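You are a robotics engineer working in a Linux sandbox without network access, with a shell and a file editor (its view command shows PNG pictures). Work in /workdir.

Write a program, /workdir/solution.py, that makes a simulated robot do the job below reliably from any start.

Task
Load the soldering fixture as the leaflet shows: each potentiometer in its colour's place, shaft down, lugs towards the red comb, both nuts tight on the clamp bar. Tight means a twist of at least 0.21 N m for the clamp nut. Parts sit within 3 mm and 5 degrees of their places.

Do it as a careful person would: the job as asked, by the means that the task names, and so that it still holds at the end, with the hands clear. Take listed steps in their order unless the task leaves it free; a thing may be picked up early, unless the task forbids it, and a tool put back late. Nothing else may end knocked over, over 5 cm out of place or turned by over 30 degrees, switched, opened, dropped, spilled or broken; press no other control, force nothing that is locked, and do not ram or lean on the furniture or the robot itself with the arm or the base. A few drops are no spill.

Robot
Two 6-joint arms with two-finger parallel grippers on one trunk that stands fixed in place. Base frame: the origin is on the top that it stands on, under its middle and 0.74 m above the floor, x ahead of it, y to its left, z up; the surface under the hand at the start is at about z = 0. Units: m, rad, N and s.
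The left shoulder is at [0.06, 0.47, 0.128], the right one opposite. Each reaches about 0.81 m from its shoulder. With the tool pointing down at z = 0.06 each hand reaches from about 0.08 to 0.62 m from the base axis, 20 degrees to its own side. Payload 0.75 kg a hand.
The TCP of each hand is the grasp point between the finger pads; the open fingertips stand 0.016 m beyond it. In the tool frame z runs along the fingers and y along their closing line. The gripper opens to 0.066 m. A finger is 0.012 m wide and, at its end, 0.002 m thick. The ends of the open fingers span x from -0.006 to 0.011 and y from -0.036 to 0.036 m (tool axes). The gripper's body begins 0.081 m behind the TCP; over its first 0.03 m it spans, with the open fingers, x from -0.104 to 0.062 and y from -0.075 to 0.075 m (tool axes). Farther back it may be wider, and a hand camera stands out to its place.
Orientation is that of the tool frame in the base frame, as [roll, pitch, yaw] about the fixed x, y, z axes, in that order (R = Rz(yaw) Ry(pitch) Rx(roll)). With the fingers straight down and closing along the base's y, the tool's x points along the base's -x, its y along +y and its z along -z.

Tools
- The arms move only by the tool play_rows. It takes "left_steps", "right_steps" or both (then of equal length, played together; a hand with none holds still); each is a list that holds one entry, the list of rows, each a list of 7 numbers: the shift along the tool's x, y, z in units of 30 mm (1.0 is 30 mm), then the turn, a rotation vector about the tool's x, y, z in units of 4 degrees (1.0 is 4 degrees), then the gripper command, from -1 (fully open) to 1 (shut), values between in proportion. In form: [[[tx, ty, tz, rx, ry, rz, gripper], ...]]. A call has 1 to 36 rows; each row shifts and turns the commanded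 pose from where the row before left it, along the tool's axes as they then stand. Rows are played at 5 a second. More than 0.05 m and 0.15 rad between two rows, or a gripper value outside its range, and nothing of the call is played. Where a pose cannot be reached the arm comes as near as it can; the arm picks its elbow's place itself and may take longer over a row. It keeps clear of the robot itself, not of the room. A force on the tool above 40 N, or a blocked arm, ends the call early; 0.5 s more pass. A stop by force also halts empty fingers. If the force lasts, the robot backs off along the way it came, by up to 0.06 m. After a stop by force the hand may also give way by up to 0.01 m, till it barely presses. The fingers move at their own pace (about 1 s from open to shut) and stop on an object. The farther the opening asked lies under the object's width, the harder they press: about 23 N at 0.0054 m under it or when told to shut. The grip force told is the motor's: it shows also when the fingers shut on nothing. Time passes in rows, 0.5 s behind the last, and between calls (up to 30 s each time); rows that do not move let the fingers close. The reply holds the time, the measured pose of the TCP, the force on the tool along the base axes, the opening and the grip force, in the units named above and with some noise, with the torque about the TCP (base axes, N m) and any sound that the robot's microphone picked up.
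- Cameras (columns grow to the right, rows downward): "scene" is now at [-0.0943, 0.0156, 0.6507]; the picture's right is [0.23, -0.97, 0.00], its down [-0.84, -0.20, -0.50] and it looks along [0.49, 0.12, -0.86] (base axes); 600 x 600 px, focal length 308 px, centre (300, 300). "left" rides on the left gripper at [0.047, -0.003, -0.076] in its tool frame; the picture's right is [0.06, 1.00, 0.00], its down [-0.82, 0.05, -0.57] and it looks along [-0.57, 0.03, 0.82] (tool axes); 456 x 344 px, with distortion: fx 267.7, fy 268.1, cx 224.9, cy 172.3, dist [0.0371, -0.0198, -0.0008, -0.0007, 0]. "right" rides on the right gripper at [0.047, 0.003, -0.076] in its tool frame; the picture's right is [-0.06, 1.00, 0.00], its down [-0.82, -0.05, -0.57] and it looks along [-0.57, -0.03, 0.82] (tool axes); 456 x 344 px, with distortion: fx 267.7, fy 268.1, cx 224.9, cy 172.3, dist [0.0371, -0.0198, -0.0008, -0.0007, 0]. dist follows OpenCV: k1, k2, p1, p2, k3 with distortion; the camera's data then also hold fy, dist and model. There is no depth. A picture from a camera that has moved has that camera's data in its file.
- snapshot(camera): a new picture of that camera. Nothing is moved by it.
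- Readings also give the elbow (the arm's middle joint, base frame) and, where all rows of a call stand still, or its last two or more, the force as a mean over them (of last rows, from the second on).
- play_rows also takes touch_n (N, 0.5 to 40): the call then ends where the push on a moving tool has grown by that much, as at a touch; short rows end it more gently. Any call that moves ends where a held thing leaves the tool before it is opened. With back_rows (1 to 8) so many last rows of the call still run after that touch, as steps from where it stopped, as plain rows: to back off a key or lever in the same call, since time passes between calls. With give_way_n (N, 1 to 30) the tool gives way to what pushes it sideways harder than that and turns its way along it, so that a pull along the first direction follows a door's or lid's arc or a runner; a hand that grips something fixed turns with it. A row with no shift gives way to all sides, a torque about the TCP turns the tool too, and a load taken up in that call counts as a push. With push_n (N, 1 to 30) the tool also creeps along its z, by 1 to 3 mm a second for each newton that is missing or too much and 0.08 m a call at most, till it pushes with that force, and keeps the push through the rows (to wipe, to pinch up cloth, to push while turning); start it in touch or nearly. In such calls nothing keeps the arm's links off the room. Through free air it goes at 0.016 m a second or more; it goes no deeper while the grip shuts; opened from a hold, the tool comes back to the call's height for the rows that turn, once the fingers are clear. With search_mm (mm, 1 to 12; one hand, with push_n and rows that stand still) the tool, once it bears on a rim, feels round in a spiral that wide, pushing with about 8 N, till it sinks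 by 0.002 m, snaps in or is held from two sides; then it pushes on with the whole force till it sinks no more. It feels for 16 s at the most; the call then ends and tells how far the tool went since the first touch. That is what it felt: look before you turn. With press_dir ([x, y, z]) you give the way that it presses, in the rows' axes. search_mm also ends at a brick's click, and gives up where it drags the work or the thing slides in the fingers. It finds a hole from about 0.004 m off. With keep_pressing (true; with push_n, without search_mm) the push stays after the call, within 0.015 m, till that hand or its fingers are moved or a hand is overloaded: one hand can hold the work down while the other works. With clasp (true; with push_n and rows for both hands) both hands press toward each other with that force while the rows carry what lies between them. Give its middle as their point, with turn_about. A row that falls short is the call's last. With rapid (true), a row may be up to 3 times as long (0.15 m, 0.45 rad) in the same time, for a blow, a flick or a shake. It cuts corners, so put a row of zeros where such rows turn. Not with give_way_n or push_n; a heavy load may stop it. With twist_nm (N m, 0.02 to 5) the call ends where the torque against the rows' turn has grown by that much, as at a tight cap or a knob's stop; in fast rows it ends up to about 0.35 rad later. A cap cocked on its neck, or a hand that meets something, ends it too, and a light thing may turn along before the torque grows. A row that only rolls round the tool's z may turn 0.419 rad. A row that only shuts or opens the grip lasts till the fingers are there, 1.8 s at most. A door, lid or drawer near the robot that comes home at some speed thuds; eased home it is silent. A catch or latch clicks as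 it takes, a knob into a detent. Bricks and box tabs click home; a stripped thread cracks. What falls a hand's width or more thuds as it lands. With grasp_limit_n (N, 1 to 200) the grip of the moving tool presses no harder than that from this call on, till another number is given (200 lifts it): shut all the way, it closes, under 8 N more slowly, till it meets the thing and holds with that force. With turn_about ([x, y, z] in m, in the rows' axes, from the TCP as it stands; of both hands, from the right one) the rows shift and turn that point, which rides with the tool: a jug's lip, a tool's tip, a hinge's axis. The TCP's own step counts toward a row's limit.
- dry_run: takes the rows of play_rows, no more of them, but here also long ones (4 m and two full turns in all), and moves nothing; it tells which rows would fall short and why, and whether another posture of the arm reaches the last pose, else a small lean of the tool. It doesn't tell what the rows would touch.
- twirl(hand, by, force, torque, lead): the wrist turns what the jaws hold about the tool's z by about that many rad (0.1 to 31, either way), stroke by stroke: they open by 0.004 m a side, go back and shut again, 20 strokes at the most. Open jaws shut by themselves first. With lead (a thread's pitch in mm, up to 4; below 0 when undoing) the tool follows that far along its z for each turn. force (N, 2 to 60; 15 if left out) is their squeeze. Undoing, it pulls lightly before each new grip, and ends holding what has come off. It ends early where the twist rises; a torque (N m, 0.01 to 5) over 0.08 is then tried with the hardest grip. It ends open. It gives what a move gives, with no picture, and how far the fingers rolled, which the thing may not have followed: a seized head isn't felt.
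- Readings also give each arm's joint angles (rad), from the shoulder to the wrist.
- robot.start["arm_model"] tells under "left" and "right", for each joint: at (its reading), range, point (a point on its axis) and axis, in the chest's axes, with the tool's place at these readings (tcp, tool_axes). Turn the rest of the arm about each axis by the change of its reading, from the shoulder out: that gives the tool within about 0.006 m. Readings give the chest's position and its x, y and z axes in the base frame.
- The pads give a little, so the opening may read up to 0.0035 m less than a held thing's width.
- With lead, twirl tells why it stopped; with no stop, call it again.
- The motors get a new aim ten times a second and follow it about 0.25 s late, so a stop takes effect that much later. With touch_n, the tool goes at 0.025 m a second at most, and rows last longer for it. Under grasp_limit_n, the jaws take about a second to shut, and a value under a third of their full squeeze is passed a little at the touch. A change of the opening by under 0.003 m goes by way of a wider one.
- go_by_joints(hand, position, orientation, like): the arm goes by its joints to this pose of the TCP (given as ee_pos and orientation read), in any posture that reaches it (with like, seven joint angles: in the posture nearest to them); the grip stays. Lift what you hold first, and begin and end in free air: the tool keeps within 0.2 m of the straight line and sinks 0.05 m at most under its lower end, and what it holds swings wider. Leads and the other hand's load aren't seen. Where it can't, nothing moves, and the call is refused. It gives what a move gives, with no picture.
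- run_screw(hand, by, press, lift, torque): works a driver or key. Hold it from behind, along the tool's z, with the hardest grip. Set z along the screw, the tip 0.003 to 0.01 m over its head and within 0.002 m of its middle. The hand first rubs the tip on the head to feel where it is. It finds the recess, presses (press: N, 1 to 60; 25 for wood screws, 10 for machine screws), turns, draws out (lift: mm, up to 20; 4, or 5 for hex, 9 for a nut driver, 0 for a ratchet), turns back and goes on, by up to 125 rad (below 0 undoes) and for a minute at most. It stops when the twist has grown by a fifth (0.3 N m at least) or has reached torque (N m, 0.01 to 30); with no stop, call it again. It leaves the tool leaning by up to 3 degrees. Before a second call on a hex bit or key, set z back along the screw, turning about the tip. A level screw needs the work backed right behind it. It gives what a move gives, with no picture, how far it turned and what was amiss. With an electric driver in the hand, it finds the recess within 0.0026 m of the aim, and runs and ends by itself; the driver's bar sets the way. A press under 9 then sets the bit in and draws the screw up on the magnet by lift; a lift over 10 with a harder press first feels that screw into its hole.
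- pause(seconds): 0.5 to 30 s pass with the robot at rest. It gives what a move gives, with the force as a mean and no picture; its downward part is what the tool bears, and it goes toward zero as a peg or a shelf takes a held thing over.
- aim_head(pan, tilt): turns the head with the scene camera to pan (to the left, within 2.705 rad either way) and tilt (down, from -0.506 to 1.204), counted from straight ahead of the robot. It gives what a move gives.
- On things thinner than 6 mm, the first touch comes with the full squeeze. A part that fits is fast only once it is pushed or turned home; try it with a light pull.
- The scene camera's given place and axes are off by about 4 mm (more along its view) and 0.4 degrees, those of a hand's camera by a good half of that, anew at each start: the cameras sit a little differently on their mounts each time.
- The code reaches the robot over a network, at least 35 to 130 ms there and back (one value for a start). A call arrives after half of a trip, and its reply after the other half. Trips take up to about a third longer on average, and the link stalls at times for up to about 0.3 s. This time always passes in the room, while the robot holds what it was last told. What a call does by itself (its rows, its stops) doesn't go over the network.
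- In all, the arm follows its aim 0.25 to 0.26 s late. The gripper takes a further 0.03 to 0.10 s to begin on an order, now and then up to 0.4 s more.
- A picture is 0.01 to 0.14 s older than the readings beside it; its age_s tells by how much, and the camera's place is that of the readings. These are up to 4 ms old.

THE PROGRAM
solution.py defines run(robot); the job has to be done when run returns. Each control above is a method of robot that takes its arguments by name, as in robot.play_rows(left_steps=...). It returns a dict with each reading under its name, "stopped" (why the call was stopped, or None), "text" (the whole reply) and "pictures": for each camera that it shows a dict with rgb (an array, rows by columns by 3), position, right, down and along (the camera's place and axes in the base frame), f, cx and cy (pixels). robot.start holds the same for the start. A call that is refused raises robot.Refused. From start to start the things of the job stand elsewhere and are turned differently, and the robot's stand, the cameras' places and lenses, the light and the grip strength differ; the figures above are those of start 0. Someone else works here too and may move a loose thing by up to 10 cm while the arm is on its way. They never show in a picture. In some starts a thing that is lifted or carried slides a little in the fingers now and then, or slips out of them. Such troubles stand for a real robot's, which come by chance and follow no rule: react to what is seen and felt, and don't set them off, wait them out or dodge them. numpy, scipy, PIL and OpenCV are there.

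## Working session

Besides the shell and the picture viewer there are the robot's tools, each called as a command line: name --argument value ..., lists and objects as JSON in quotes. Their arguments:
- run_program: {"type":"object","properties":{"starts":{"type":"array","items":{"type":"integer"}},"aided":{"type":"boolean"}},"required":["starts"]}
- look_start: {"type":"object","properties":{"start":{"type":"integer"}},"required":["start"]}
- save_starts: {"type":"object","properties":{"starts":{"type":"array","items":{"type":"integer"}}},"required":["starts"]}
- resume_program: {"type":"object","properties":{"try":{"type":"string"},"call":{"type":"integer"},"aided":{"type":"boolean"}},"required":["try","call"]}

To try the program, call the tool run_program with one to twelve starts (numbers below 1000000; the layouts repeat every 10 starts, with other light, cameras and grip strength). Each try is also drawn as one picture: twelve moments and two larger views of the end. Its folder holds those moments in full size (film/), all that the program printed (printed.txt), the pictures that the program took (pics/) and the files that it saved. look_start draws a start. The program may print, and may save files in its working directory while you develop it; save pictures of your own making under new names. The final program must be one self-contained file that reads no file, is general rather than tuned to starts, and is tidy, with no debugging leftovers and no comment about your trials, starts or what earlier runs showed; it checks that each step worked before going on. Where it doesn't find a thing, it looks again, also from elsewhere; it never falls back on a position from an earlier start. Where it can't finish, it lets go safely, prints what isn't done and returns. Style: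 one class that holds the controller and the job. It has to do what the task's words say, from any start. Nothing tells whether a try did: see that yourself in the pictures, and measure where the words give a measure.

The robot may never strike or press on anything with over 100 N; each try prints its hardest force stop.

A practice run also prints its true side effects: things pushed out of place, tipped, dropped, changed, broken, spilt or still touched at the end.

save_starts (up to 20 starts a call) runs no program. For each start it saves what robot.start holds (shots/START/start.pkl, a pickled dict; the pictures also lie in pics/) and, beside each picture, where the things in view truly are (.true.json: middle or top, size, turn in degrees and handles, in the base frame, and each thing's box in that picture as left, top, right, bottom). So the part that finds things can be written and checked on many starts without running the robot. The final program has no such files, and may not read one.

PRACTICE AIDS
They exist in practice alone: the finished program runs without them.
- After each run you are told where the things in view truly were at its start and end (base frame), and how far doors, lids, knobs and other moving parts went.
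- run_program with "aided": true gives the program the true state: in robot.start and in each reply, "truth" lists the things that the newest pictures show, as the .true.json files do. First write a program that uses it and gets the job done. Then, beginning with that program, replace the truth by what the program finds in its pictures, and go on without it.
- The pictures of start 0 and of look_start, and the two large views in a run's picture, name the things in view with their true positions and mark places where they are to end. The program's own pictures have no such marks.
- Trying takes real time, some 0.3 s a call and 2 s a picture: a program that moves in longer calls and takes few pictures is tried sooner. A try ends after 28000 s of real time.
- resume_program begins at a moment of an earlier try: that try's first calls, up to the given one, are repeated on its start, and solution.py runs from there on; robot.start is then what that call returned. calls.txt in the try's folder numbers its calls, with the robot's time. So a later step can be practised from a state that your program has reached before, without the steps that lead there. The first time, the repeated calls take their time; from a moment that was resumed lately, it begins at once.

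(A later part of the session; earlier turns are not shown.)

```bash
cd /workdir && cat src/30_motion.py src/35_plan.py src/40_look.py
```

```text
    # ------------------------------------------------------------------ moving

    def note(self, reply):
        """Takes in a reply's readings; the fine TCP position sharpens the coarsely rounded angles."""
        for hand, arm in self.arms.items():
            q = arm.signs * np.array(reply[hand + "_joint angles"])[arm.joints]
            read, tcp, twists = self.read_pose(reply, hand), self.links(hand, q)[-1], self.joint_twists(hand, q)
            rows = np.vstack([12 * (twists[:3] + np.cross(twists[3:].T, tcp[:3, 3]).T), twists[3:], np.eye(6)])
            misses = np.r_[12 * (read - tcp)[:3, 3], turn_of(read @ inverse(tcp)), np.zeros(6)]
            arm.q = q + np.linalg.lstsq(rows, misses, rcond=None)[0]
            arm.opening, arm.push = reply[hand + "_opening"], reply[hand + "_wrist_force"][2]
            arm.twist = reply[hand + "_wrist_torque"][2]
        return reply

    def play(self, hand, aims):
        """Commands these joint angles, one set a row; a row that would be too long is split. False if rows fell short."""
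        arm = self.arms[hand]
        rows, ends, whole = [], [], True
        for aim in aims:
            start = ends[-1] if ends else arm.aim
            step = inverse(self.links(hand, start)[-1]) @ self.links(hand, aim)[-1]
            parts = int(max(np.linalg.norm(step[:3, 3]) / 0.046, np.linalg.norm(turn_of(step)) / 0.14)) + 1
            if np.array_equal(aim[:5], start[:5]):
                parts = int(abs(aim[5] - start[5]) / 0.4) + 1
            for part in range(1, parts + 1):
                before = ends[-1] if ends else arm.aim
                ends.append(start + (aim - start) * part / parts)
                step = inverse(self.links(hand, before)[-1]) @ self.links(hand, ends[-1])[-1]
                rows.append(np.r_[step[:3, 3] / 0.03, turn_of(step) / (4 * DEG), arm.grip].round(9).tolist())
        for first in range(0, len(rows), 36):
            reply = self.note(self.robot.play_rows(**{hand + "_steps": [rows[first:first + 36]]}))
            arm.aim = ends[first:first + 36][-1]
            if reply["stopped"] or "out of reach" in reply["text"]:
                self.guess_aim(hand)
                whole = False
            if reply["stopped"]:
                raise RuntimeError(f"the {hand} arm stopped: {reply['stopped']}")
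        return whole

    def guess_aim(self, hand):
        """Notes that the arm's aim is known only roughly, as after a stop."""
        arm = self.arms[hand]
        arm.aim = arm.q - (self.lag(hand, arm.q, True) + self.lag(hand, arm.q, False)) / 2
        arm.aim_known = False

    def regain_aim(self, hand):
        """Gives the arm an aim that is known exactly, about where it is; for free air."""
        arm = self.arms[hand]
        self.guess_aim(hand)
        pose = self.links(hand, arm.aim)[-1]
        readings = np.zeros(7)
        readings[arm.joints] = arm.signs * arm.aim
        self.note(self.robot.go_by_joints(hand=hand, position=pose[:3, 3].tolist(), like=readings.tolist(),
                                          orientation=Rotation.from_matrix(pose[:3, :3]).as_euler("xyz").tolist()))
        arm.aim_known = True

    def lag(self, hand, q, rising):
        """How far each joint comes to rest off its aim, by the way that it came; the shoulder's grows with its load."""
        _, shoulder, elbow, _, wrist, tcp = self.links(hand, np.r_[0, q[1:]])
        lever = np.dot((0.3, 0.45, 0.25), [link[0, 3] - shoulder[0, 3] for link in (elbow, wrist, tcp)])
        sag = np.eye(6)[1] * max(lever, 0.08)
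        weight = np.array([0, 0.008, 0.014, 0, 0, 0]) * (self.load_of(hand) == "nest")
        return self.arms[hand].learnt + weight + np.where(rising, self.RISING_LAG + 0.015 * sag, self.FALLING_LAG + 0.108 * sag)

    def slack(self, hand):
        """How far each joint's aim has to go before the joint turns back."""
        return self.lag(hand, self.arms[hand].q, False) - self.lag(hand, self.arms[hand].q, True)

    def glide(self, hand, path, touching=False):
        """Drives the joints along a path of one set of angles a row, and learns their lag unless they may touch."""
        arm = self.arms[hand]
        q, aim, rising, slack = arm.q, arm.aim, arm.rising, self.slack(hand)
        aims, moved = [], np.zeros(6, bool)
        for goal in path:
            moving = np.abs(goal - q) > np.where((goal > q) == rising, 1e-4, 0.05 * slack)
            turning = moving & ((goal > q) != rising)
            rising = rising ^ turning
            if turning.any():
                aim = np.where(turning, q - self.lag(hand, q, rising), aim)
                aims.append(aim)
            q = np.where(moving, goal, q)
            aim = np.where(moving, q - self.lag(hand, q, rising), aim)
            aims.append(aim)
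            moved |= moving
        arm.rising = rising
        whole = self.play(hand, aims)
        if not touching and np.linalg.norm((self.tool(hand) - self.tool(hand, q))[:3, 3]) > 0.022:
            raise RuntimeError(f"the {hand} hand did not get where it was sent")
        if whole and not touching and arm.push < self.TOUCH:
            surprise = moved * (arm.q - arm.aim - self.lag(hand, arm.q, rising))
            arm.learnt = arm.learnt + 0.5 * np.clip(surprise, -0.02, 0.02)

    def line(self, hand, pose, pace=0.012, touching=False):
        """Moves the tool straight to a pose nearby."""
        start = self.tool(hand)
        step, turn = (pose - start)[:3, 3], turn_of(inverse(start) @ pose)
        rows = max(np.linalg.norm(step), 0.15 * np.linalg.norm(turn)) / pace
        path = [self.joints_for(hand, shift(*share * step) @ start @ frame(turn=share * turn)) for share in ramp(rows)]
        if any(q is None for q in path):
            raise RuntimeError(f"the {hand} hand cannot reach along a line")
        self.glide(hand, path, touching)

    def lift(self, hand, height):
        """Raises the arm's aim straight up, wherever it lies, as far as the arm reaches and its links stay clear."""
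        arm, room = self.arms[hand], self.room(hand)
        start, least = self.links(hand, arm.aim)[-1], min(self.gaps(hand, arm.aim, room, arm.opening)[0], 6 * MM) - 2 * MM
        aims = (self.solve(hand, shift(z=share * height) @ start) for share in ramp(height / 0.01))
        self.play(hand, takewhile(lambda aim: aim is not None and self.gaps(hand, aim, room, arm.opening)[0] > least, aims))

    def roll(self, hand, angle):
        """Rolls the wrist briskly to this angle of its joint."""
        arm = self.arms[hand]
        arm.rising = np.r_[arm.rising[:5], angle > arm.aim[5]]
        self.play(hand, [np.r_[arm.aim[:5], angle]])

    def grip(self, hand, opening):
        """Opens the fingers so far, or shuts them for an opening of zero."""
        arm = self.arms[hand]
        arm.grip = 1 - 2 * opening / FULL_OPENING
        self.play(hand, [arm.aim])

    def rates(self, hand, key):
        """How each joint moves a frame that rides on the tool, in that frame's axes."""
        to_key = inverse(self.tool(hand) @ key) @ self.footing(hand)
        return adjoint(to_key) @ self.joint_twists(hand, self.arms[hand].q + self.value(hand)[:6])

    def correction(self, hand, key, goal, tolerance):
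        """Joint steps that bring a frame on the tool to a goal. A joint stays if moving it would blur more than
        it mends, as after a turn back."""
        arm, slack, scale = self.arms[hand], self.slack(hand), in_units(tolerance)
        rows = self.rates(hand, key) / scale[:, None]
        wanted = twist_of(inverse(self.tool(hand) @ key) @ goal) / scale
        options = []
        for used in map(np.array, product((False, True), repeat=6)):
            step = np.zeros(6)
            step[used] = np.linalg.lstsq(rows[:, used], wanted, rcond=None)[0]
            blur = used * np.where((step > 0) == arm.rising, 8e-4, 1.2e-3 + 0.06 * slack)
            options.append((np.sum((wanted - rows @ step) ** 2) + np.sum((rows * blur) ** 2) + used.any(), step))
        return min(options, key=lambda option: option[0])[1]

    def settle(self, hand, key, goal, tolerance):
        """Nudges the joints till a frame on the tool is about at a goal. Returns how far off it stays."""
        for count in range(10):
            step, miss = self.correction(hand, key, goal, tolerance), np.linalg.norm((self.tool(hand) @ key - goal)[:3, 3])
            if not step.any() or self.arms[hand].push > 2 * self.TOUCH or miss < (count - 3) * 0.9 * MM or count == 9:
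                return miss
            self.glide(hand, [self.arms[hand].q + step])

    # ------------------------------------------------------------------ keeping clear

    def reach(self, hand, pose):
        """Joint angles for this tool pose, or None if there are none that work well."""
        q = self.joints_for(hand, pose)
        return q if q is not None and np.all((self.POSTURES[:, 0] < q) & (q < self.POSTURES[:, 1])) else None

    def radius(self, hand, pose):
        return np.linalg.norm((pose[:3, 3] - self.arms[hand].shoulder)[:2])

    def whim(self, pose):
        """A cost for tool poses like those of this step's setbacks, and a random one, so that another way gets tried."""
        alike = sum(np.linalg.norm((pose - other)[:2, 3]) < 0.04 and np.sum(pose[:3, :3] * other[:3, :3]) > 2.87
                    for other in self.setbacks)
        return 2 * alike + self.random.random() * min(len(self.setbacks), 4)

    def load_of(self, hand):
        return next((name for name, thing in self.things.items() if thing.hand == hand), None)

    def scenery(self):
        """(pose, bulk) of the walls, of what stands along them, and of the leaflet with the space behind it."""
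        bench, leaflet = (self.pose(name) if name in self.things else shift(z=-2) for name in ("plate", "leaflet"))
        return [(bench, self.WALLS_BULK), (bench, self.CLUTTER_BULK), (leaflet, self.LEAFLET_BULK)]

    def room(self, hand, skip=()):
        """What this arm must not meet: the walls alone, and everything."""
        scenery = self.scenery()
        return merged(scenery[:1]), merged(scenery + self.bodies([hand, self.load_of(hand), "leaflet", *skip]))

    def gaps(self, hand, q, room, opening, load=None):
        """How clear the arm's links and the hand with its load are of the room, and how high the hand is."""
        upper_arm, forearm, gripper = self.arm_bodies(hand, q, opening)
        carried = [gripper] + ([(gripper[0] @ self.local_pose(load), self.shapes[self.things[load].kind])] if load else [])
        foot, spread = (*self.arms[hand].shoulder[:2], 0.022), np.maximum((opening - 0.04) / 2, [-0.0065] * 2 + [0] * 3)
        shy = np.linalg.norm(apply(self.links(hand, q)[-1], self.KEEP_OFF[:, :3]) - foot, axis=1) - self.KEEP_OFF[:, 3] - spread
        return np.array([min(distance(*upper_arm, room[0]), distance(*forearm, room[1]), *shy),
                         min(distance(*body, room[1]) for body in carried),
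                         min(apply(pose, body.cloud)[:, 2].min() for pose, body in carried)])

    def rows_between(self, hand, start, goal):
        """How many rows a move by the joints takes."""
        step = inverse(self.links(hand, start)[-1]) @ self.links(hand, goal)[-1]
        return max(np.linalg.norm(step[:3, 3]) / 0.04, np.linalg.norm(turn_of(step)) / 0.125, np.abs(goal - start).max() / 0.135)

    def waypoints(self, hand, start, goal, scatter):
        """Places to pass through: above both ends, farther in and out, in the open between them, and scattered about these."""
        found = []
        for q, out, up in product((start, goal), (0, 0.05, 0.12, -0.06, -0.14), (0.025, 0.07, 0.15)):
            found.append(self.reach(hand, shift(out * np.cos(q[0]), out * np.sin(q[0]), up) @ self.tool(hand, q)))
        for share, radius, height in product((0, 0.5, 1), (0.3, 0.42), (0.15, 0.27)):
            base = start[0] + share * (goal[0] - start[0])
            place = (*self.arms[hand].shoulder[:2] + radius * np.array([np.cos(base), np.sin(base)]), height)
            if (q := self.reach(hand, tool_down(place, base))) is not None:
                found += [np.r_[q[:5], roll] for roll in {0: [start[5]], 1: [goal[5]]}.get(share, [start[5], goal[5]])]
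        farthest = max(LIFTING_REACH, self.radius(hand, self.tool(hand, goal)) + MM) if self.load_of(hand) == "nest" else np.inf
        found = [q for q in found if q is not None]
        if scatter:
            found += [np.clip(q + scatter * self.random.normal(size=6), *self.POSTURES.T) for q in found + [start, goal] * 8]
        return [q for q in found if self.radius(hand, self.tool(hand, q)) < farthest]

    def route(self, hand, goal, margin, scatter):
        """The quickest chain of joint moves to a goal that keeps a margin (less near its ends), or None."""
        start, opening, room, load = self.arms[hand].q, self.arms[hand].opening, self.room(hand), self.load_of(hand)
        ends = [(self.tool(hand, q)[:3, 3], self.gaps(hand, q, room, opening, load)) for q in (start, goal)]

        def clear(q):
            place = self.tool(hand, q)[:3, 3]
            need = np.min([gaps - MM + 12 * margin * np.linalg.norm(place - end) * np.array([0.3, 1, 3]) for end, gaps in ends]
                          + [(margin, margin, 0.036 + margin)], axis=0)
            return np.all(self.gaps(hand, q, room, opening, load) >= need)

        def passable(a, b):
            count = int(self.rows_between(hand, a, b) * 2.5) + 3
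            shares = sorted((np.arange(count) + 0.5) / count, key=lambda share: share * count * 0.618 % 1)
            return all(clear(a + (b - a) * share) for share in [0.03, 0.97, *shares])

        if passable(start, goal):
            return [start, goal]
        nodes = [start, goal, *filter(clear, self.waypoints(hand, start, goal, scatter))]
        costs = np.array([[self.rows_between(hand, a, b) + 3 for b in nodes] for a in nodes])
        costs[0, 1], passed = np.inf, set()
        while (before := dijkstra(costs, indices=0, return_predecessors=True)[1])[1] >= 0:
            chain = [1]
            while chain[0]:
                chain.insert(0, before[chain[0]])
            for edge in set(zip(chain, chain[1:])) - passed:
                if not passable(nodes[edge[0]], nodes[edge[1]]):
                    costs[edge] = costs[edge[::-1]] = np.inf
                    break
                passed.add(edge)
            else:
                return [nodes[index] for index in chain]
        return None

    def travel(self, hand, pose, opening=None):
        """Brings the tool to a pose by a clear way; an empty hand may narrow before that or widen after it."""
        arm, self.goal = self.arms[hand], pose
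        if not arm.aim_known:
            self.regain_aim(hand)
        if opening and opening < arm.opening - 1.5 * MM:
            self.grip(hand, opening)
        goal = self.joints_for(hand, pose)
        chains = (self.route(hand, goal, margin * MM, scatter) for margin, scatter in ((18, 0), (9, 0.06), (4, 0.1), (4, 0.2)))
        if goal is None or not (chain := next(filter(None, chains), None)):
            raise RuntimeError(f"the {hand} arm has no clear way")
        care = 1.6 if self.load_of(hand) == "nest" else 1
        self.glide(hand, [a + (b - a) * share for a, b in zip(chain, chain[1:])
                          for share in ramp(max(care * self.rows_between(hand, a, b), 1.1))])
        if opening and opening > arm.opening + 1.5 * MM:
            self.grip(hand, opening)

    def park(self, hand):
        """Takes an arm to its side, out of the other's way and the head's view."""
        pose = tool_down((0.33, 0.42 * SIDE[hand], 0.28), 0)
        if np.abs(twist_of(inverse(self.tool(hand)) @ pose) / in_units([40, 40, 40, 20, 20, 20])).max() > 1:
            self.travel(hand, pose)

    def park_both(self):
        for hand in ("right", "left"):
            self.park(hand)

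    # ------------------------------------------------------------------ looking

    def view(self, camera):
        return self.make_view(camera, self.robot.snapshot(camera=camera)["pictures"][camera])

    def look(self, views, name=None):
        """Fits everything known to these pictures, with a wider search for one thing."""
        names = [each for each in self.things if each not in ("leaflet", *self.unexamined())]
        large = [each for each in names if each in ("plate", "rack", *BARS) and each != name and not self.things[each].hand]
        match = self.fit(views, names, large, [name] if name else [])
        if name in match and self.things[name].kind in COLOURS and self.best_twin(name, self.pot_judge(views, name))[1] > 0.25:
            match[name] = 0
        return match

    def face(self, hand, point, span, headings=range(0, 360, 30), leans=(0, 15, -15, 30, -30, 45), skip=(), anew=False):
        """Brings a hand's camera to see a point from a distance, in the open part of its picture; `anew`: from another side."""
        mount, options, room = self.mount(hand), [], self.room(hand)
        sight = mount[:3, 3] + span * np.array([-np.sin(17 * DEG), 0, np.cos(17 * DEG)])
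        side = unit((self.tool(hand) @ mount)[:3, 3] - point)
        for heading, lean, farther in product(headings, leans, (0, 0.035, 0.08)):
            pose = tool_down(point, heading * DEG, lean * DEG) @ shift(*-sight * (1 + farther / span))
            if (q := self.reach(hand, pose)) is not None:
                change = np.arccos(min(side @ unit((pose @ mount)[:3, 3] - point), 1))
                cost = self.rows_between(hand, self.arms[hand].q, q) + abs(lean - leans[0]) / 2 + farther / 0.003
                cost += 200 * self.hidden((pose @ mount)[:3, 3], np.array([point]), [hand, *skip])[0]
                options.append((cost + 2 * anew * max(32 - change / DEG, 0) + 5 * self.whim(pose), q, pose))
        for _, q, pose in sorted(options, key=lambda option: option[0]):
            if np.all(self.gaps(hand, q, room, FULL_OPENING) > (0.012, 0.02, 0.05)):
                return self.travel(hand, pose, FULL_OPENING)
        raise RuntimeError(f"the {hand} camera has no clear view")

    def calibrate(self, hand):
        """Looks at the bench in several postures, so that the arm's errors become known."""
        plate = self.pose("plate")
        if hand == "left":
            plans = [((-170, -25), 0.3, 0, 0), ((-160, -25), 0.22, -90, 15), ((-160, -25), 0.19, 60, -15), ((150, -25), 0.2, -60, 20)]
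        else:
            plans = [((230, -50), 0.3, 60, 0), ((170, -30), 0.22, 90, 20), ((270, -60), 0.2, 0, -10), ((250, -90), 0.2, 160, 0)]
        self.park(self.other(hand))
        good = 0
        for place, span, heading, lean in plans:
            self.face(hand, apply(plate, np.array([*place, 30]) * MM), span, [heading + turn for turn in (0, 30, -30, 60, -60)],
                      [lean + more for more in (0, 15, -15, 30)], self.named(*COLOURS, "nut"))
            view = self.view(hand)
            large = self.named("plate", "rack", *BARS)
            good += max(self.fit([view], large + self.named("nut"), large).values(), default=0) > 0.7
        if good < 2:
            raise RuntimeError(f"the {hand} camera's pictures do not fit the bench")

    def survey(self):
        """Looks over the bench from the head: notes the parts that are new or have moved, forgets those gone."""
        view = self.view("scene")
        match = self.look([view])
        for kind in reversed(BARS):
            if kind not in self.things or not self.things[kind].seated:
                self.find_block(view, kind, match.get(kind, 0))
        for name in self.named("nut"):
            if not self.things[name].seated and match.get(name, 0) < 0.7:
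                self.forget(name)
        step = self.open_step()
        if step and self.setbacks and step.kind in self.loose(*BARS):
            self.things[step.kind].examined = False
        if step and step.kind == "nut" and not step.part:
            self.start_nut(self.new_name("nut"), step)
            if self.fit([view], [step.part]).get(step.part, 0) < 0.7:
                self.drop_nut(step)
        self.spot_pots(view)
        self.spot_nuts(view)

    def seek(self, kind):
        """Looks for a missing part from the head, then with the hands' cameras all over the bench."""
        self.park_both()
        self.survey()
        if kind in BARS and kind not in self.things:
            self.hunt(self.view("scene"), kind)
        for x, y in ((0, -40), (-170, 60), (-300, 0), (-170, -150), (0, -200), (40, 110), (200, -180), (220, 60), (350, -100)):
            if self.loose(kind):
                return
            hand = "left" if x < 100 else "right"
            self.park(self.other(hand))
            try:
                self.face(hand, apply(self.pose("plate"), (x * MM, y * MM, 0.02)), 0.27, skip=list(self.things))
            except RuntimeError as trouble:
                print("trouble:", trouble)
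                continue
            view = self.view(hand)
            self.look([view])
            self.spot_pots(view)
            self.spot_nuts(view)
            if kind in BARS:
                self.hunt(view, kind)
        if not self.loose(kind):
            raise RuntimeError(f"no loose {kind} part is in sight")

    def hunt(self, view, bar):
        """Examines what looks most like a bar in a picture; it may lie in any way, also on the fixture."""
        score, pose = self.best_pattern(view, "blank" if bar == "nest" else bar, 0.03, ["plate", *BARS])
        if score > 0.35:
            self.put(bar, bar, pose @ shift(z=-HEIGHT[bar] * MM), [0] * 6)
            with suppress(RuntimeError):
                self.examine(bar)

    def examine(self, name):
        """Finds how a potentiometer or bar lies, from close by. It is forgotten if that fails."""
        kind, found = self.things[name].kind, False
        hand = "left" if self.radius("left", self.pose(name)) < 0.62 else "right"
        self.things[name].examined = False
        try:
            found = (self.examine_bar if name in BARS else self.examine_pot)(hand, name)
        finally:
            if not found and name in self.things:
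                self.forget(name)
        if not found:
            raise RuntimeError(f"a {kind} part was not where it had been seen")

    def examine_pot(self, hand, name):
        """Looks at a potentiometer from two sides."""
        self.park(self.other(hand))
        views = []
        while name in self.things and len(views) < 2:
            for view in views:
                self.keep(view)
            self.face(hand, apply(self.pose(name), BODY), 0.145, skip=self.named(*COLOURS), anew=bool(views))
            views.append(self.view(hand))
            self.look(views[-1:])
            self.spot_pots(views[-1])
        return name in self.things and self.identify(views, name)

    def examine_bar(self, hand, name):
        """Looks at a bar from the head, and across each of its halves."""
        self.park_both()
        pose, views = self.pose(name), [self.view("scene")]
        headings = np.arctan2(pose[1, 0], pose[0, 0]) / DEG + np.array([90, -90, 60, -60, 120, -120])
        for end in ENDS:
            for view in views[1:]:
                self.keep(view)
            with suppress(RuntimeError):
                self.face(hand, apply(pose, (end * 0.085, 0, 0.015)), 0.19, headings, (15, 30, 0, 45), list(self.things))
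                views.append(self.view(hand))
                self.look(views[-1:])
        return len(views) > 1 and self.identify_bar(views, name)
```

```bash
cd /workdir && sed -n 1,290p src/50_handle.py
```

```text
    # ------------------------------------------------------------------ choosing how to move a part

    @staticmethod
    def other(hand):
        return "right" if hand == "left" else "left"

    def wide(self, name):
        """The opening with which the fingers pass a part's sides."""
        return (section(name, self.quarter(name))[0] if name in BARS else WIDTH[self.things[name].kind] * MM) + 11 * MM

    def strain(self, hand, tool, opening, room, rise=0.028):
        """The cost of coming down to a tool pose with the fingers this far open; infinite if that cannot be done."""
        least, gaps = np.array([5, 1, 2] if len(self.setbacks) < 2 else [0, -2, 1]) * MM, np.inf
        if lean_of(tool) > 56 * DEG or abs(tool[2, 1]) > 0.6:
            return np.inf
        for height in (0, rise):
            q = self.reach(hand, shift(z=height) @ tool)
            if q is None or np.any((gaps := np.minimum(gaps, self.gaps(hand, q, room, opening))) <= least):
                return np.inf
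        tight, stretched = np.maximum(1 - gaps / (0.018, 0.005, 0.003), 0) @ (4, 5, 2), max(0.9 - q[2], 0) * 5
        return (lean_of(tool) / 0.4) ** 2 + tight + stretched + 0.1 * abs(q[5]) + self.whim(tool)

    def holds(self, hand, name, pose, among, room, rise=0.028):
        """The cost of each grasp with which a hand can come down on a part at this pose."""
        ways = grasps(self.things[name].kind)
        costs = {k: self.strain(hand, pose @ ways[k].pose, self.wide(name), room, rise) + ways[k].cost for k in among}
        return {k: cost for k, cost in costs.items() if cost < np.inf}

    def takes(self, name, pose, rooms):
        """For each hand the cost of each grasp with which it can lift a part from this pose."""
        found = {}
        for hand in SIDE:
            spare = LIFTING_REACH - self.radius(hand, pose) if name == "nest" else 1
            among = range(len(grasps(self.things[name].kind)) if spare > 0 else 0)
            found[hand] = {k: cost + max(4 - spare / 0.005, 0) for k, cost in self.holds(hand, name, pose, among, rooms[hand]).items()}
        return found

    def drag(self, name, rooms):
        """The best move that drags a bar, gripped anywhere, over the free table to where a hand can lift it; or None."""
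        pose, body, others = self.pose(name), self.shapes[name], rooms["left"][1]
        least, best = min(distance(pose, body, others) - MM, 0.012), (np.inf, None)
        grips = [(self.strain(hand, pose @ grasp.pose, self.wide(name), rooms[hand]) + grasp.cost, hand, grasp)
                 for hand, grasp in product(SIDE, bar_grasps(name, (0, *PLACES_X)))]
        grips = sorted((grip for grip in grips if grip[0] < np.inf), key=lambda grip: grip[0])
        for length, angle in product(np.arange(0.02, 0.21, 0.02), np.arange(0, 360, 15) * DEG):
            if not grips or length / 0.015 > best[0]:
                break
            way = length * unit(apply(spin(z=angle), pose[:3, 0] * (1, 1, 0)))
            if any(distance(shift(*share * way) @ pose, body, others) <= least for share in np.arange(1, 0, -0.008 / length)):
                continue
            spot = shift(*way) @ pose
            cost = min((cost for costs in self.takes(name, spot, rooms).values() for cost in costs.values()), default=np.inf)
            for _, hand, grasp in grips:
                total = cost + length / 0.015 + abs(grasp.pinch[0, 3] * np.sin(angle)) / 0.02
                if total < best[0] and all(self.strain(hand, shift(*share * way) @ pose @ grasp.pose, self.wide(name), rooms[hand]) < np.inf
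                                           for share in np.arange(1, 0, -0.02 / length)):
                    best = (total, Move(hand, grasp, way=way))
                    break
        return best[1]

    def elbow_room(self, skip, height):
        """A function that tells how far points on the table are from all that stands higher than this."""
        cell, corner, free = 4 * MM, np.array([-0.3, -0.6]), np.ones((320, 300), np.uint8)
        for pose, body in self.bodies([*SIDE, *skip]) + self.scenery():
            for corners in (apply(pose, box(*spans.T)) for spans in body.boxes):
                if corners[:, 2].min() < 0.05 and corners[:, 2].max() > height:
                    cv2.fillConvexPoly(free, cv2.convexHull(np.int32((corners[:, :2] - corner) / cell)), 0)
        gaps = cv2.distanceTransform(free, cv2.DIST_L2, 5).T * cell
        return lambda points: gaps[tuple(np.int32((points[..., :2] - corner) / cell).T)].T

    def spots(self, name, hand, skip=()):
        """Free poses on the table that this hand and the left one reach, the better ones first."""
        kind, room = self.things[name].kind, self.elbow_room([name, *skip], 0)
        places = np.array([(x, y, 0) for x, y in product(np.arange(0.05, 0.55, 0.012), np.arange(-0.25, 0.5, 0.012))])
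        places = places[self.on_bench(places, 40)]
        radii = np.array([np.linalg.norm((places - self.arms[each].shoulder)[:, :2], axis=1) for each in ("left", hand)])
        strain = np.maximum(np.abs(radii - 0.42) - 0.11, 0).sum(axis=0) / 0.03
        if kind not in BARS:
            strain += np.maximum(0.15 - self.elbow_room([name], 0.07)(places), 0) / 0.03
            strain += (hand == "left") * np.maximum(0.2 - places[:, 1], 0) / 0.06
        if kind == "nest":
            spare = np.minimum(LIFTING_REACH - radii[0], LOWERING_REACH - radii[1])
            strain = np.where(spare > 0, np.maximum(0.05 - spare, 0) / 0.015, np.inf)
        turns, options = [spin(x=self.quarter(name) * np.pi / 2 if name in BARS else 0)], []
        if kind in COLOURS:
            toppling = [spin(x=-115 * DEG)] * int(self.pose(name)[2, 2] < -0.5)
            turns = [turn @ shift(*-BODY) for turn in pot_rests()[:-1] + toppling]
        rests = [shift(z=-self.lowest(kind, turn)) @ turn for turn in turns]
        for rest, yaw in product(rests, np.arange(0, 360, 10 if kind in BARS else 45) * DEG):
            outline = apply(spin(z=yaw) @ rest, self.shapes[kind].cloud[::5])
            gap = room(places[:, None] + outline).min(axis=1)
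            cost = np.where(gap > 0.012, strain + np.maximum((0.03 if kind in BARS else 0.06) - gap, 0) / 0.01, np.inf)
            cost += self.random.random(len(cost))
            options += [(cost[k], shift(*places[k]) @ spin(z=yaw) @ rest) for k in np.argsort(cost)[:3] if cost[k] < np.inf]
        return [pose for _, pose in sorted(options, key=lambda option: option[0])]

    def plan(self, name, step, skip=()):
        """The next move that brings a part nearer to its seat, or None."""
        kind = self.things[name].kind
        ways = grasps(kind)
        rooms = {hand: self.room(hand, [name, *SIDE, *skip]) for hand in SIDE}
        takes = self.takes(name, self.pose(name), rooms)
        if name in BARS and not any(takes.values()):
            return self.drag(name, rooms)
        if name in BARS and self.quarter(name):
            _, hand, k = min((cost, hand, k) for hand in SIDE for k, cost in takes[hand].items())
            return Move(hand, ways[k])
        steep = [k for k, way in enumerate(ways) if lean_of(way.pose) < step.lean * DEG + 0.01 and not way.makeshift]
        seats = [(2 * cost + self.awkwardness(step, seat @ ways[k].pose), k, seat) for seat in step.seats
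                 for k, cost in self.holds("left", name, self.pose(step.base) @ seat, steep, rooms["left"], step.rise + 0.012).items()]
        direct = [(cost + takes["left"][k], k, seat) for cost, k, seat in seats if k in takes["left"]]
        if direct:
            _, k, seat = min(direct, key=lambda option: option[0])
            return Move("left", ways[k], seat=seat)
        stages = [{k: cost for cost, k, _ in sorted(seats, key=lambda option: -option[0])}]
        if kind in COLOURS:
            best = min((lean_of(ways[k].pose) for k in (*takes["left"], *takes["right"])), default=0)
            stages += [{k: 0 for k, way in enumerate(ways) if lean_of(way.pose) < best - gain * DEG} for gain in (55, 15, -180)]
        return next(filter(None, (self.stopover(name, takes, rooms, wanted, skip) for wanted in stages if seats)), None)

    def blocker(self, name, step):
        """A loose part that leaves no way for this one, or None."""
        ends = np.array([self.pose(name), self.pose(step.base) @ step.seats[0]])[:, :3, 3]
        skip = sorted(set(self.loose(*WIDTH)) - {name}, key=lambda each: np.linalg.norm(ends - self.pose(each)[:3, 3], axis=1).min())
        if not self.plan(name, step, skip):
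            return None
        return next((other for count, other in enumerate(skip, 1) if self.plan(name, step, skip[:count])), None)

    def stopover(self, name, takes, rooms, wanted=None, skip=()):
        """The best move of a part to a spot on the table, or None."""
        if wanted is None:
            wanted = {k: way.cost for k, way in enumerate(grasps(self.things[name].kind))}
        options = [option for hand in SIDE if takes[hand]
                   for option in islice(self.stopovers(name, hand, takes[hand], wanted, rooms, skip), 10)]
        if not options:
            return None
        _, hand, k, spot = min(options, key=lambda option: option[0])
        return Move(hand, grasps(self.things[name].kind)[k], spot=spot)

    def stopovers(self, name, hand, takes, wanted, rooms, skip):
        """Spots where a hand can leave a part so that the left one gets a wanted grasp: cost, hand, grasp, spot."""
        ways = grasps(self.things[name].kind)
        for rank, spot in enumerate(self.spots(name, hand, skip)):
            onward = [k for k in wanted if lean_of(spot @ ways[k].pose) < 56 * DEG]
            if onward and (puts := self.holds(hand, name, spot, takes, rooms[hand])):
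                if again := self.holds("left", name, spot, onward, rooms["left"]):
                    k = min(puts, key=lambda k: puts[k] + takes[k])
                    later = min(again[j] + wanted[j] for j in again) - 1.5 * np.log(len(again))
                    yield puts[k] + takes[k] + later + 0.03 * rank, hand, k, spot

    def meeting(self, name):
        """Where the other hand can take a held bar by a face nearer to its top: the bar's pose and the number of that grasp."""
        thing, quarter, ways = self.things[name], self.quarter(name), grasps(name)
        giver, taker, options = thing.hand, self.other(thing.hand), []
        rooms = {hand: self.room(hand, [name, *SIDE]) for hand in SIDE}
        turns = {1: [-1], 2: ENDS, 3: [1]}[quarter]
        for turn, x, z, yaw in product(turns, (0.2, 0.24), (0.12, 0.17), np.arange(0, 360, 30) * DEG):
            pose = frame((x, 0, z), (0, 0, yaw)) @ spin(x=(quarter + turn / 2) * np.pi / 2)
            q = self.reach(giver, self.carrying(name, pose))
            if q is None or np.any(self.gaps(giver, q, rooms[giver], self.arms[giver].opening, name) < 0.015):
                continue
            for k, way in enumerate(ways):
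                if quarter_of(-way.pose[:3, 2]) == (quarter + turn) % 4 and way.pinch[0, 3] * thing.pinch[0, 3] < 0:
                    joints = [self.reach(taker, pose @ way.pose @ shift(z=-back)) for back in (0, 0.04)]
                    if all(each is not None for each in joints):
                        cramp = sum(np.maximum(0.3 - np.abs(each[:, None] - self.POSTURES), 0).sum() for each in (q, *joints))
                        cost = 10 * cramp + way.cost + 10 * z + self.whim(pose @ way.pose)
                        options.append((cost, pose, k, q, joints))
        for _, pose, k, q, joints in sorted(options, key=lambda option: option[0]):
            other = merged(self.arm_bodies(giver, q, self.wide(name) + 0.015))
            if all(np.all(self.gaps(taker, each, room, ways[k].width + 0.02) > (0.015, least, 0.04))
                   for each in joints for room, least in ((rooms[taker], 0.015), ((other, other), 0.008))):
                return pose, k
        raise RuntimeError(f"the hands cannot meet to turn the {name} part over")

    @staticmethod
    def awkwardness(step, tool):
        """The camera best looks to the left: the other hand watches a bar's right end, and a nut gets a whole stroke."""
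        return 4 * (1 - tool[0, 0]) if step.kind == "nut" else 2.0 * (step.kind in BARS and tool[0, 0] < 0)

    # ------------------------------------------------------------------ taking and leaving a part

    def confirm(self, hand, name):
        """Checks from just above that a part still lies where it was, and refines that."""
        kind = self.things[name].kind
        self.loosen(name, in_units([0.4, 0.4, 0.2, 0.2, 0.2, 0.3]))
        views = [self.view(camera) for camera in ([hand, "scene"] if kind in BARS else [hand])]
        if self.look(views, name).get(name, 0) < 0.62:
            self.things[name].examined = False
            raise RuntimeError(f"the {kind} part has been moved")

    def shut_on(self, hand, width, loosely=False):
        self.grip(hand, 0)
        if not -4.5 < (self.arms[hand].opening - width) / MM < (7 if loosely else 1.5):
            raise RuntimeError(f"the {hand} fingers did not shut on their part")

    def clasp(self, hand, name, grasp):
        """Settles the open fingers round a part, shuts them, and notes the part as held, squared up between them."""
        kind, goal = self.things[name].kind, self.pose(name) @ grasp.pinch
        if self.settle(hand, inverse(grasp.pose) @ grasp.pinch, goal, [0.5, 0.35, 0.5, 0.7, 0.7, 0.7]) > 4.5 * MM:
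            raise RuntimeError(f"the fingers did not get round the {kind} part")
        self.shut_on(hand, grasp.width, grasp.makeshift)
        pinch = inverse(self.tool(hand)) @ goal
        squared = frame(pinch[:3, 3] * (1, 0, 1), (0, turn_of(pinch)[1], 0))
        self.put(name, kind, squared @ inverse(grasp.pinch), [0] * 6, hand)
        self.things[name].pinch = grasp.pinch
        self.loosen(name, in_units([0.7, 0.25, 0.5, 0.3, 0.8, 0.3]), grasp.pinch)

    def take(self, hand, name, grasp):
        """Comes down on a part and grips it. Returns how it lay."""
        self.park(self.other(hand))
        self.travel(hand, shift(z=0.028) @ self.pose(name) @ grasp.pose, self.wide(name))
        self.confirm(hand, name)
        key, pose = inverse(grasp.pose) @ grasp.pinch, self.pose(name)
        if np.linalg.norm((pose @ grasp.pinch - self.tool(hand) @ key)[:2, 3]) > 2.5 * MM:
            self.line(hand, shift(z=0.024) @ pose @ grasp.pose)
        self.line(hand, shift(z=1 * MM) @ pose @ grasp.pose)
        if (self.tool(hand) @ key - pose @ grasp.pinch)[2, 3] > 5 * MM:
            raise RuntimeError(f"the fingers met something above the {self.things[name].kind} part")
        self.clasp(hand, name, grasp)
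        return pose

    def carry_out(self, name, move):
        """Takes a part for a move and, unless it is bound for its seat, leaves it on the table again."""
        hand, kind = move.hand, self.things[name].kind
        pose = self.take(hand, name, move.grasp)
        if move.way is not None:
            self.line(hand, shift(*move.way) @ self.tool(hand), 0.006, touching=True)
            return self.release(name, shift(*(self.pose(name) - pose)[:2, 3]) @ pose)
        threaded = kind not in COLOURS and self.on_fixture(name)
        self.line(hand, shift(z=max(0.028, threaded * ((STUD_TOP + 8) * MM - self.lowest(kind, pose)))) @ self.tool(hand))
        if move.seat is None:
            self.put_down(name, self.turn_over(name) if move.spot is None else move.spot)

    def turn_over(self, name):
        """Passes a held bar to the other hand, a quarter turn nearer to upright. Returns a spot to set it on."""
        giver, taker = self.things[name].hand, self.other(self.things[name].hand)
        pose, k = self.meeting(name)
        grasp = grasps(name)[k]
        self.travel(giver, self.carrying(name, pose))
        self.check_load(name, [giver, "scene"])
        self.travel(taker, self.pose(name) @ grasp.pose @ shift(z=-0.04), grasp.width + 0.02)
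        self.check_load(name, [giver, taker])
        try:
            self.line(taker, self.pose(name) @ grasp.pose @ shift(z=-0.03))
            self.line(taker, self.pose(name) @ grasp.pose, 0.008)
            self.clasp(taker, name, grasp)
        finally:
            empty = self.other(self.things[name].hand)
            if self.arms[empty].grip > 0.99:
                self.grip(empty, self.arms[empty].opening + 0.026)
            self.line(empty, self.tool(empty) @ shift(z=-0.04))
            self.park(empty)
        if not (move := self.stopover(name, {taker: {k: 0}, giver: {}}, {hand: self.room(hand, [name, *SIDE]) for hand in SIDE})):
            raise RuntimeError(f"there is no free spot for the {name} part")
        return move.spot

    def carrying(self, name, pose):
        """The tool pose at which a held part has this pose."""
        return pose @ inverse(self.local_pose(name))

    def check_load(self, name, cameras, swing=0.5):
        """Measures a held part, which may have slid or swung (degrees) in the fingers, and the things about it."""
        thing, views, held = self.things[name], [self.view(camera) for camera in cameras], self.local_pose(name)
        self.loosen(name, in_units([2 if thing.kind in BARS else 0.25, 0.05, 0.25, 0.05, swing, 0.05]), thing.pinch)
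        match = self.look(views, name).get(name, 0)
        change = twist_of(inverse(held @ thing.pinch) @ self.local_pose(name) @ thing.pinch) / in_units([1.2] * 3 + [2.5] * 3)
        if match < 0.75 or (thing.kind in COLOURS and np.abs(change).max() > 1):
            before = self.belief()
            self.loosen(name, in_units([5, 0.3, 4, 0.5, 6, 0.5]), thing.pinch)
            if (wider := self.fit(views, [name], [name]).get(name, 0)) < match + (0.08 if match < 0.75 else -0.02):
                self.come_back(before)
            if max(match, wider) < self.MATCH:
                raise RuntimeError(f"the {thing.kind} part has shifted in the fingers")

    def release(self, name, pose):
        """Lets go of a part that rests at this pose and lifts the hand off it."""
        hand, kind = self.things[name].hand, self.things[name].kind
        self.grip(hand, self.wide(name))
        self.put(name, kind, pose, [1.5, 1.5, 0.2, 0.2, 0.2, 1])
        self.line(hand, shift(z=0.028) @ self.tool(hand))

    def lower(self, name, pose):
        """Sets a held part down on what bears it at this pose. Returns how far above that it stays."""
        hand = self.things[name].hand
        for beyond in (1.2, 3, 5):
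            self.line(hand, self.carrying(name, shift(z=-beyond * MM) @ pose), 0.005, touching=True)
            height = (self.pose(name) - pose)[2, 3]
            if height < 0.6 * MM or self.arms[hand].push > self.TOUCH:
                break
```

```bash
cd /workdir && sed -n 291,526p src/50_handle.py
```

```text
        return height

    def put_down(self, name, spot):
        """Sets a held part on the table."""
        hand, kind = self.things[name].hand, self.things[name].kind
        self.travel(hand, self.carrying(name, shift(z=0.03) @ spot))
        self.check_load(name, [hand, "scene"] if kind in BARS else [hand])
        self.line(hand, self.carrying(name, shift(z=5 * MM) @ spot))
        self.settle(hand, self.local_pose(name), shift(z=4 * MM) @ spot, [3, 3, 2, 0.7, 0.7, 0.7])
        if self.lower(name, spot) > 4 * MM:
            raise RuntimeError(f"the {kind} part met something on its way down")
        self.release(name, shift(*(self.pose(name) - spot)[:2, 3]) @ spot)

    def move_aside(self, name):
        """Takes a loose part that is in the way to a free spot."""
        if name in self.unexamined():
            self.examine(name)
        rooms = {hand: self.room(hand, [name, *SIDE]) for hand in SIDE}
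        move = self.stopover(name, self.takes(name, self.pose(name), rooms), rooms)
        if move := move or (name in BARS and self.drag(name, rooms)):
            self.carry_out(name, move)
        else:
            self.grab(name)

    def grab(self, name):
        """Sets aside a potentiometer that no exact grasp reaches, taken in any way that the fingers get round it."""
        kind, pose, options = self.things[name].kind, self.pose(name), []
        if kind not in COLOURS:
            raise RuntimeError(f"no hand can move the {kind} part")
        for hand, (middle, opening) in product(SIDE, ((BODY, 0.028), (BODY, 0.04), ((0, -0.005, 0.018), 0.05))):
            room, place = self.room(hand, SIDE), (*apply(pose, middle)[:2], apply(pose, BODY)[2] + 2.5 * MM)
            for heading, lean, tilt in product(range(0, 360, 15), range(-50, 51, 10), range(-30, 31, 15)):
                tool = tool_down(place, heading * DEG, lean * DEG) @ spin(x=tilt * DEG) @ shift(-2.6 * MM, 0, -12.5 * MM)
                options.append((self.strain(hand, tool, opening, room) + 100 * opening + abs(tilt) / 10, hand, tool, opening))
        cost, hand, tool, opening = min(options, key=lambda option: option[0])
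        if cost == np.inf:
            raise RuntimeError(f"no hand can get at a {kind} potentiometer")
        self.park(self.other(hand))
        self.travel(hand, shift(z=0.028) @ tool, opening)
        self.line(hand, tool, 0.008)
        self.settle(hand, np.eye(4), tool, [1, 1, 0.7, 2, 2, 2])
        self.grip(hand, 0)
        self.put(name, kind, inverse(self.tool(hand)) @ pose, [0] * 6, hand)
        self.recover()

    def set_aside(self, name):
        """Gets rid of a held part whose pose in the fingers is in doubt: feels it down onto a free spot, else where it is."""
        hand, kind = self.things[name].hand, self.things[name].kind
        self.lift(hand, max((0.1 if name in BARS else 0.078) - self.pose(name)[2, 3], 5 * MM))
        room, opening = self.room(hand), max(self.wide(name), self.arms[hand].opening + 0.011)

        def clear(tool):
            joints = [self.reach(hand, shift(z=height) @ tool) for height in (0, 0.03)]
            return all(q is not None and np.all(self.gaps(hand, q, room, opening) > (0.01, 0.005, 0.001)) for q in joints)

        tools = sorted((self.carrying(name, spot) for spot in self.spots(name, hand)), key=lambda tool: lean_of(tool) > 45 * DEG)
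        for tool in islice(filter(clear, tools), 3):
            with suppress(RuntimeError):
                self.travel(hand, shift(z=0.03) @ tool)
                break
        start = self.tool(hand)
        for depth in np.arange(0.004, self.lowest(kind, self.pose(name)) + 0.004, 0.004):
            if self.arms[hand].push < self.TOUCH:
                self.line(hand, shift(z=-depth) @ start, 0.005, touching=True)
        self.grip(hand, opening)
        self.forget(name)

    # ------------------------------------------------------------------ fitting a part

    def insert(self, name, step, seat):
        """Brings a held part over its pins or hole, dips it till it goes in and, but for a nut, lowers it to its seat."""
        cameras, tolerance = ["left"], [0.3, 0.3, 1.2, 0.7, 0.7, 0.7]

        def at(height, aside=(0, 0)):
            return shift(*aside, step.rise + height * MM) @ self.pose(step.base) @ seat

        self.travel("left", self.carrying(name, at(14)))
        if step.kind in BARS:
            cameras, tolerance = ["left", "right", "scene"], [0.3, 0.3, 1.2, 0.6, 0.25, 0.12]
            end = apply(at(0), (STUD_X * MM * seat[0, 0], 0, 0))
            self.face("right", end, 0.17, range(30, 151, 15), (30, 20, 40, 50), [name, "plate", "nest", "comb"])
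        self.check_load(name, cameras)
        for attempt in range(9):
            aside = attempt // 3 * 0.8 * MM * np.array([np.cos(2.4 * attempt), np.sin(2.4 * attempt)])
            self.line("left", self.carrying(name, at(5, aside)), 0.005)
            self.check_load(name, cameras, swing=2.5 if attempt else 0.5)
            self.settle("left", self.local_pose(name), at(2.5, aside), tolerance)
            dip = 4 if step.kind == "nut" else 6 if step.kind in BARS else 5
            self.line("left", self.carrying(name, at(-dip, aside)), 0.003, touching=True)
            if self.went_in(name, at(0), cameras) and (step.kind == "nut" or self.lower(name, self.pose(step.base) @ seat) < 6 * MM):
                return
            self.line("left", self.carrying(name, at(10)), 0.005, touching=True)
        raise RuntimeError(f"{step.label} did not go in")

    def went_in(self, name, entry, cameras):
        """Whether a dipped part has entered: a nut its thread, a potentiometer its hole, a bar both its pins."""
        miss = (self.pose(name) - entry)[:3, 3] / MM
        if self.things[name].kind == "nut":
            return np.hypot(*miss[:2]) < 1.6 and self.catch_thread()
        if name in BARS and miss[2] < -2.6:
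            self.check_load(name, cameras, swing=1.5)
            return apply(inverse(entry) @ self.pose(name), np.outer(ENDS, (STUD_X, 0, 0)) * MM)[:, 2].max() < -2.2 * MM
        return miss[2] < -2.6 and self.arms["left"].push < 1.2 * self.TOUCH

    def sits(self, name, step, seat):
        """Whether a part is on a step's seat, as far as is known."""
        error = twist_of(inverse(self.pose(step.base) @ seat) @ self.pose(name))
        return np.all(np.abs(error) < in_units([2, 2, 2.2, 4, 4, 4.3]))

    def note_seated(self, name, step, seat):
        """Notes a part as on a step's seat, within the play that it has there."""
        spread = [0.5, 0.5, 1, 1.5, 1.5, 2] if step.kind in COLOURS else [0.4, 0.4, 0.5, 0.5, 0.15, 0.2]
        self.put(name, step.kind, self.pose(step.base) @ seat, spread)
        self.things[name].seated = self.things[name].examined = True
        step.part, step.seat = name, seat

    def unseat(self, step):
        """Notes that a step's part has to be looked at and loaded again."""
        self.things[step.part].seated = self.things[step.part].examined = step.done = False
        step.part = None

    def seat(self, name, step, seat):
        """Lets go of a part on its seat and checks how it sits."""
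        self.release(name, self.pose(step.base) @ seat)
        self.note_seated(name, step, seat)
        if self.look([self.view("left")], name).get(name, 0) < self.MATCH or not self.sits(name, step, seat):
            self.unseat(step)
            raise RuntimeError(f"{step.label} does not sit right")

    # ------------------------------------------------------------------ the nuts

    def catch_thread(self):
        """Gives a nut that is pressed on its stud a first stroke, and tries it with a light pull."""
        before = self.arms["left"].aim[5]
        self.roll("left", self.STROKE / 2)
        pressed = self.tool("left")
        self.line("left", shift(z=4.5 * MM) @ pressed, 0.003, touching=True)
        caught = (self.tool("left") - pressed)[2, 3] < 2 * MM or self.arms["left"].push < -2.5 * self.TOUCH
        if not caught:
            self.lift("left", 4 * MM)
            self.roll("left", before)
        return caught

    def note_nut(self, name, step, height):
        """Notes a nut as standing on its stud, this far above the clamp bar."""
        step.part, step.seat = name, step.seats[0]
        self.put(name, "nut", self.pose(step.base) @ step.seat @ shift(z=height), [0.4, 0.4, 1, 0.3, 0.3, 0.05])
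        self.things[name].seated = True

    def start_nut(self, name, step):
        """Notes a nut as having had its first stroke."""
        step.turned = self.STROKE
        self.note_nut(name, step, step.rise - 0.002)

    def drop_nut(self, step):
        """Notes that a nut is not on its stud after all."""
        self.forget(step.part)
        step.part = None
        for each in self.todo:
            each.done &= each is not step and each.kind != "twist"

    def nut_height(self, step):
        return (inverse(self.pose(step.base) @ step.seat) @ self.pose(step.part))[2, 3]

    def round_nut(self, step, above=0.0, heading=None):
        """The tool pose with the fingers round a nut on its stud, by default rolled as they are."""
        x, y = -self.tool("left")[:2, 0]
        centre = apply(self.pose(step.base) @ step.seat, (0, 0, self.nut_height(step) + 0.021 + above))
        return tool_down(centre, np.arctan2(y, x) if heading is None else heading)

    def visit_nut(self, step):
        """Brings the open fingers over a nut on its stud and checks that the camera sees it there."""
        self.park("right")
        self.travel("left", self.round_nut(step, 0.028, -90 * DEG), self.wide(step.part))
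        self.note_nut(step.part, step, self.nut_height(step))
        if self.look([self.view("left")], step.part).get(step.part, 0) < self.MATCH:
            self.drop_nut(step)
            raise RuntimeError(f"{step.label} is not on its stud")

    def grip_nut(self, step, turn):
        """Rolls the open fingers back for a turn of so many rad, well above the clamp bar, and shuts them on the nut."""
        self.line("left", self.round_nut(step, 0.006))
        self.roll("left", -turn / 2)
        self.line("left", self.round_nut(step, 0.001), 0.005)
        if self.settle("left", np.eye(4), self.round_nut(step), [0.7, 0.7, 1.2, 1, 1, 10]) > 4 * MM:
            raise RuntimeError(f"the fingers did not get round {step.label}")
        self.shut_on("left", WIDTH["nut"] * MM)

    def run_down(self, step):
        """Spins a nut down, stroke by stroke, till it is a turn or two above the clamp bar."""
        while step.turned < 2 * np.pi * (step.rise - 0.0026) / PITCH:
            self.grip_nut(step, self.STROKE)
            step.turned += self.STROKE
            self.roll("left", self.STROKE / 2)
            self.grip("left", self.wide(step.part))
            self.note_nut(step.part, step, self.nut_height(step) - PITCH * self.STROKE / (2 * np.pi))
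        self.lift("left", 0.028)

    def feel_stroke(self):
        """Turns a gripped nut in small steps. True once the wrist feels it tight; where the nut pries the fingers
        apart, they pass on no more, and less twist will do."""
        arm = self.arms["left"]
        narrowest, most = arm.opening, 0
        for angle in np.arange(arm.aim[5] + 0.22, self.STROKE / 2, 0.22):
            self.roll("left", angle)
            narrowest, most = min(narrowest, arm.opening), max(most, arm.twist)
            pried = (arm.opening - narrowest) / MM
            if most > self.TORQUE * (0.7 if pried > 0.8 else 0.83 if pried > 0.2 else 1):
                return True
            if narrowest < (WIDTH["nut"] - 3.3) * MM:
                break
        return False

    def tighten(self, step):
        """Turns a nut that has been run down till it is tight on the clamp bar. Returns how far the wrist rolled."""
        self.visit_nut(step)
        self.note_nut(step.part, step, 0)
        for strokes in range(7):
            self.grip_nut(step, self.STROKE)
            tight = self.feel_stroke()
            self.grip("left", self.wide(step.part))
            if tight:
                return (strokes + 0.5) * self.STROKE + self.arms["left"].aim[5]
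        raise RuntimeError(f"{step.label} does not get tight")

    def tighten_both(self, nuts):
        """Tightens the nuts in turn till one stays as it is. The first tips the bar, so it is eased for the second."""
        self.tighten(nuts[0])
        self.grip_nut(nuts[0], -self.EASING)
        self.roll("left", -self.EASING / 2)
        self.grip("left", self.wide(nuts[0].part))
        for count in range(1, 8):
            self.lift("left", 0.028)
            if self.tighten(nuts[count % 2]) < 1.2 and count > 2:
                return self.lift("left", 0.028)
        raise RuntimeError("the nuts do not stay tight")
```

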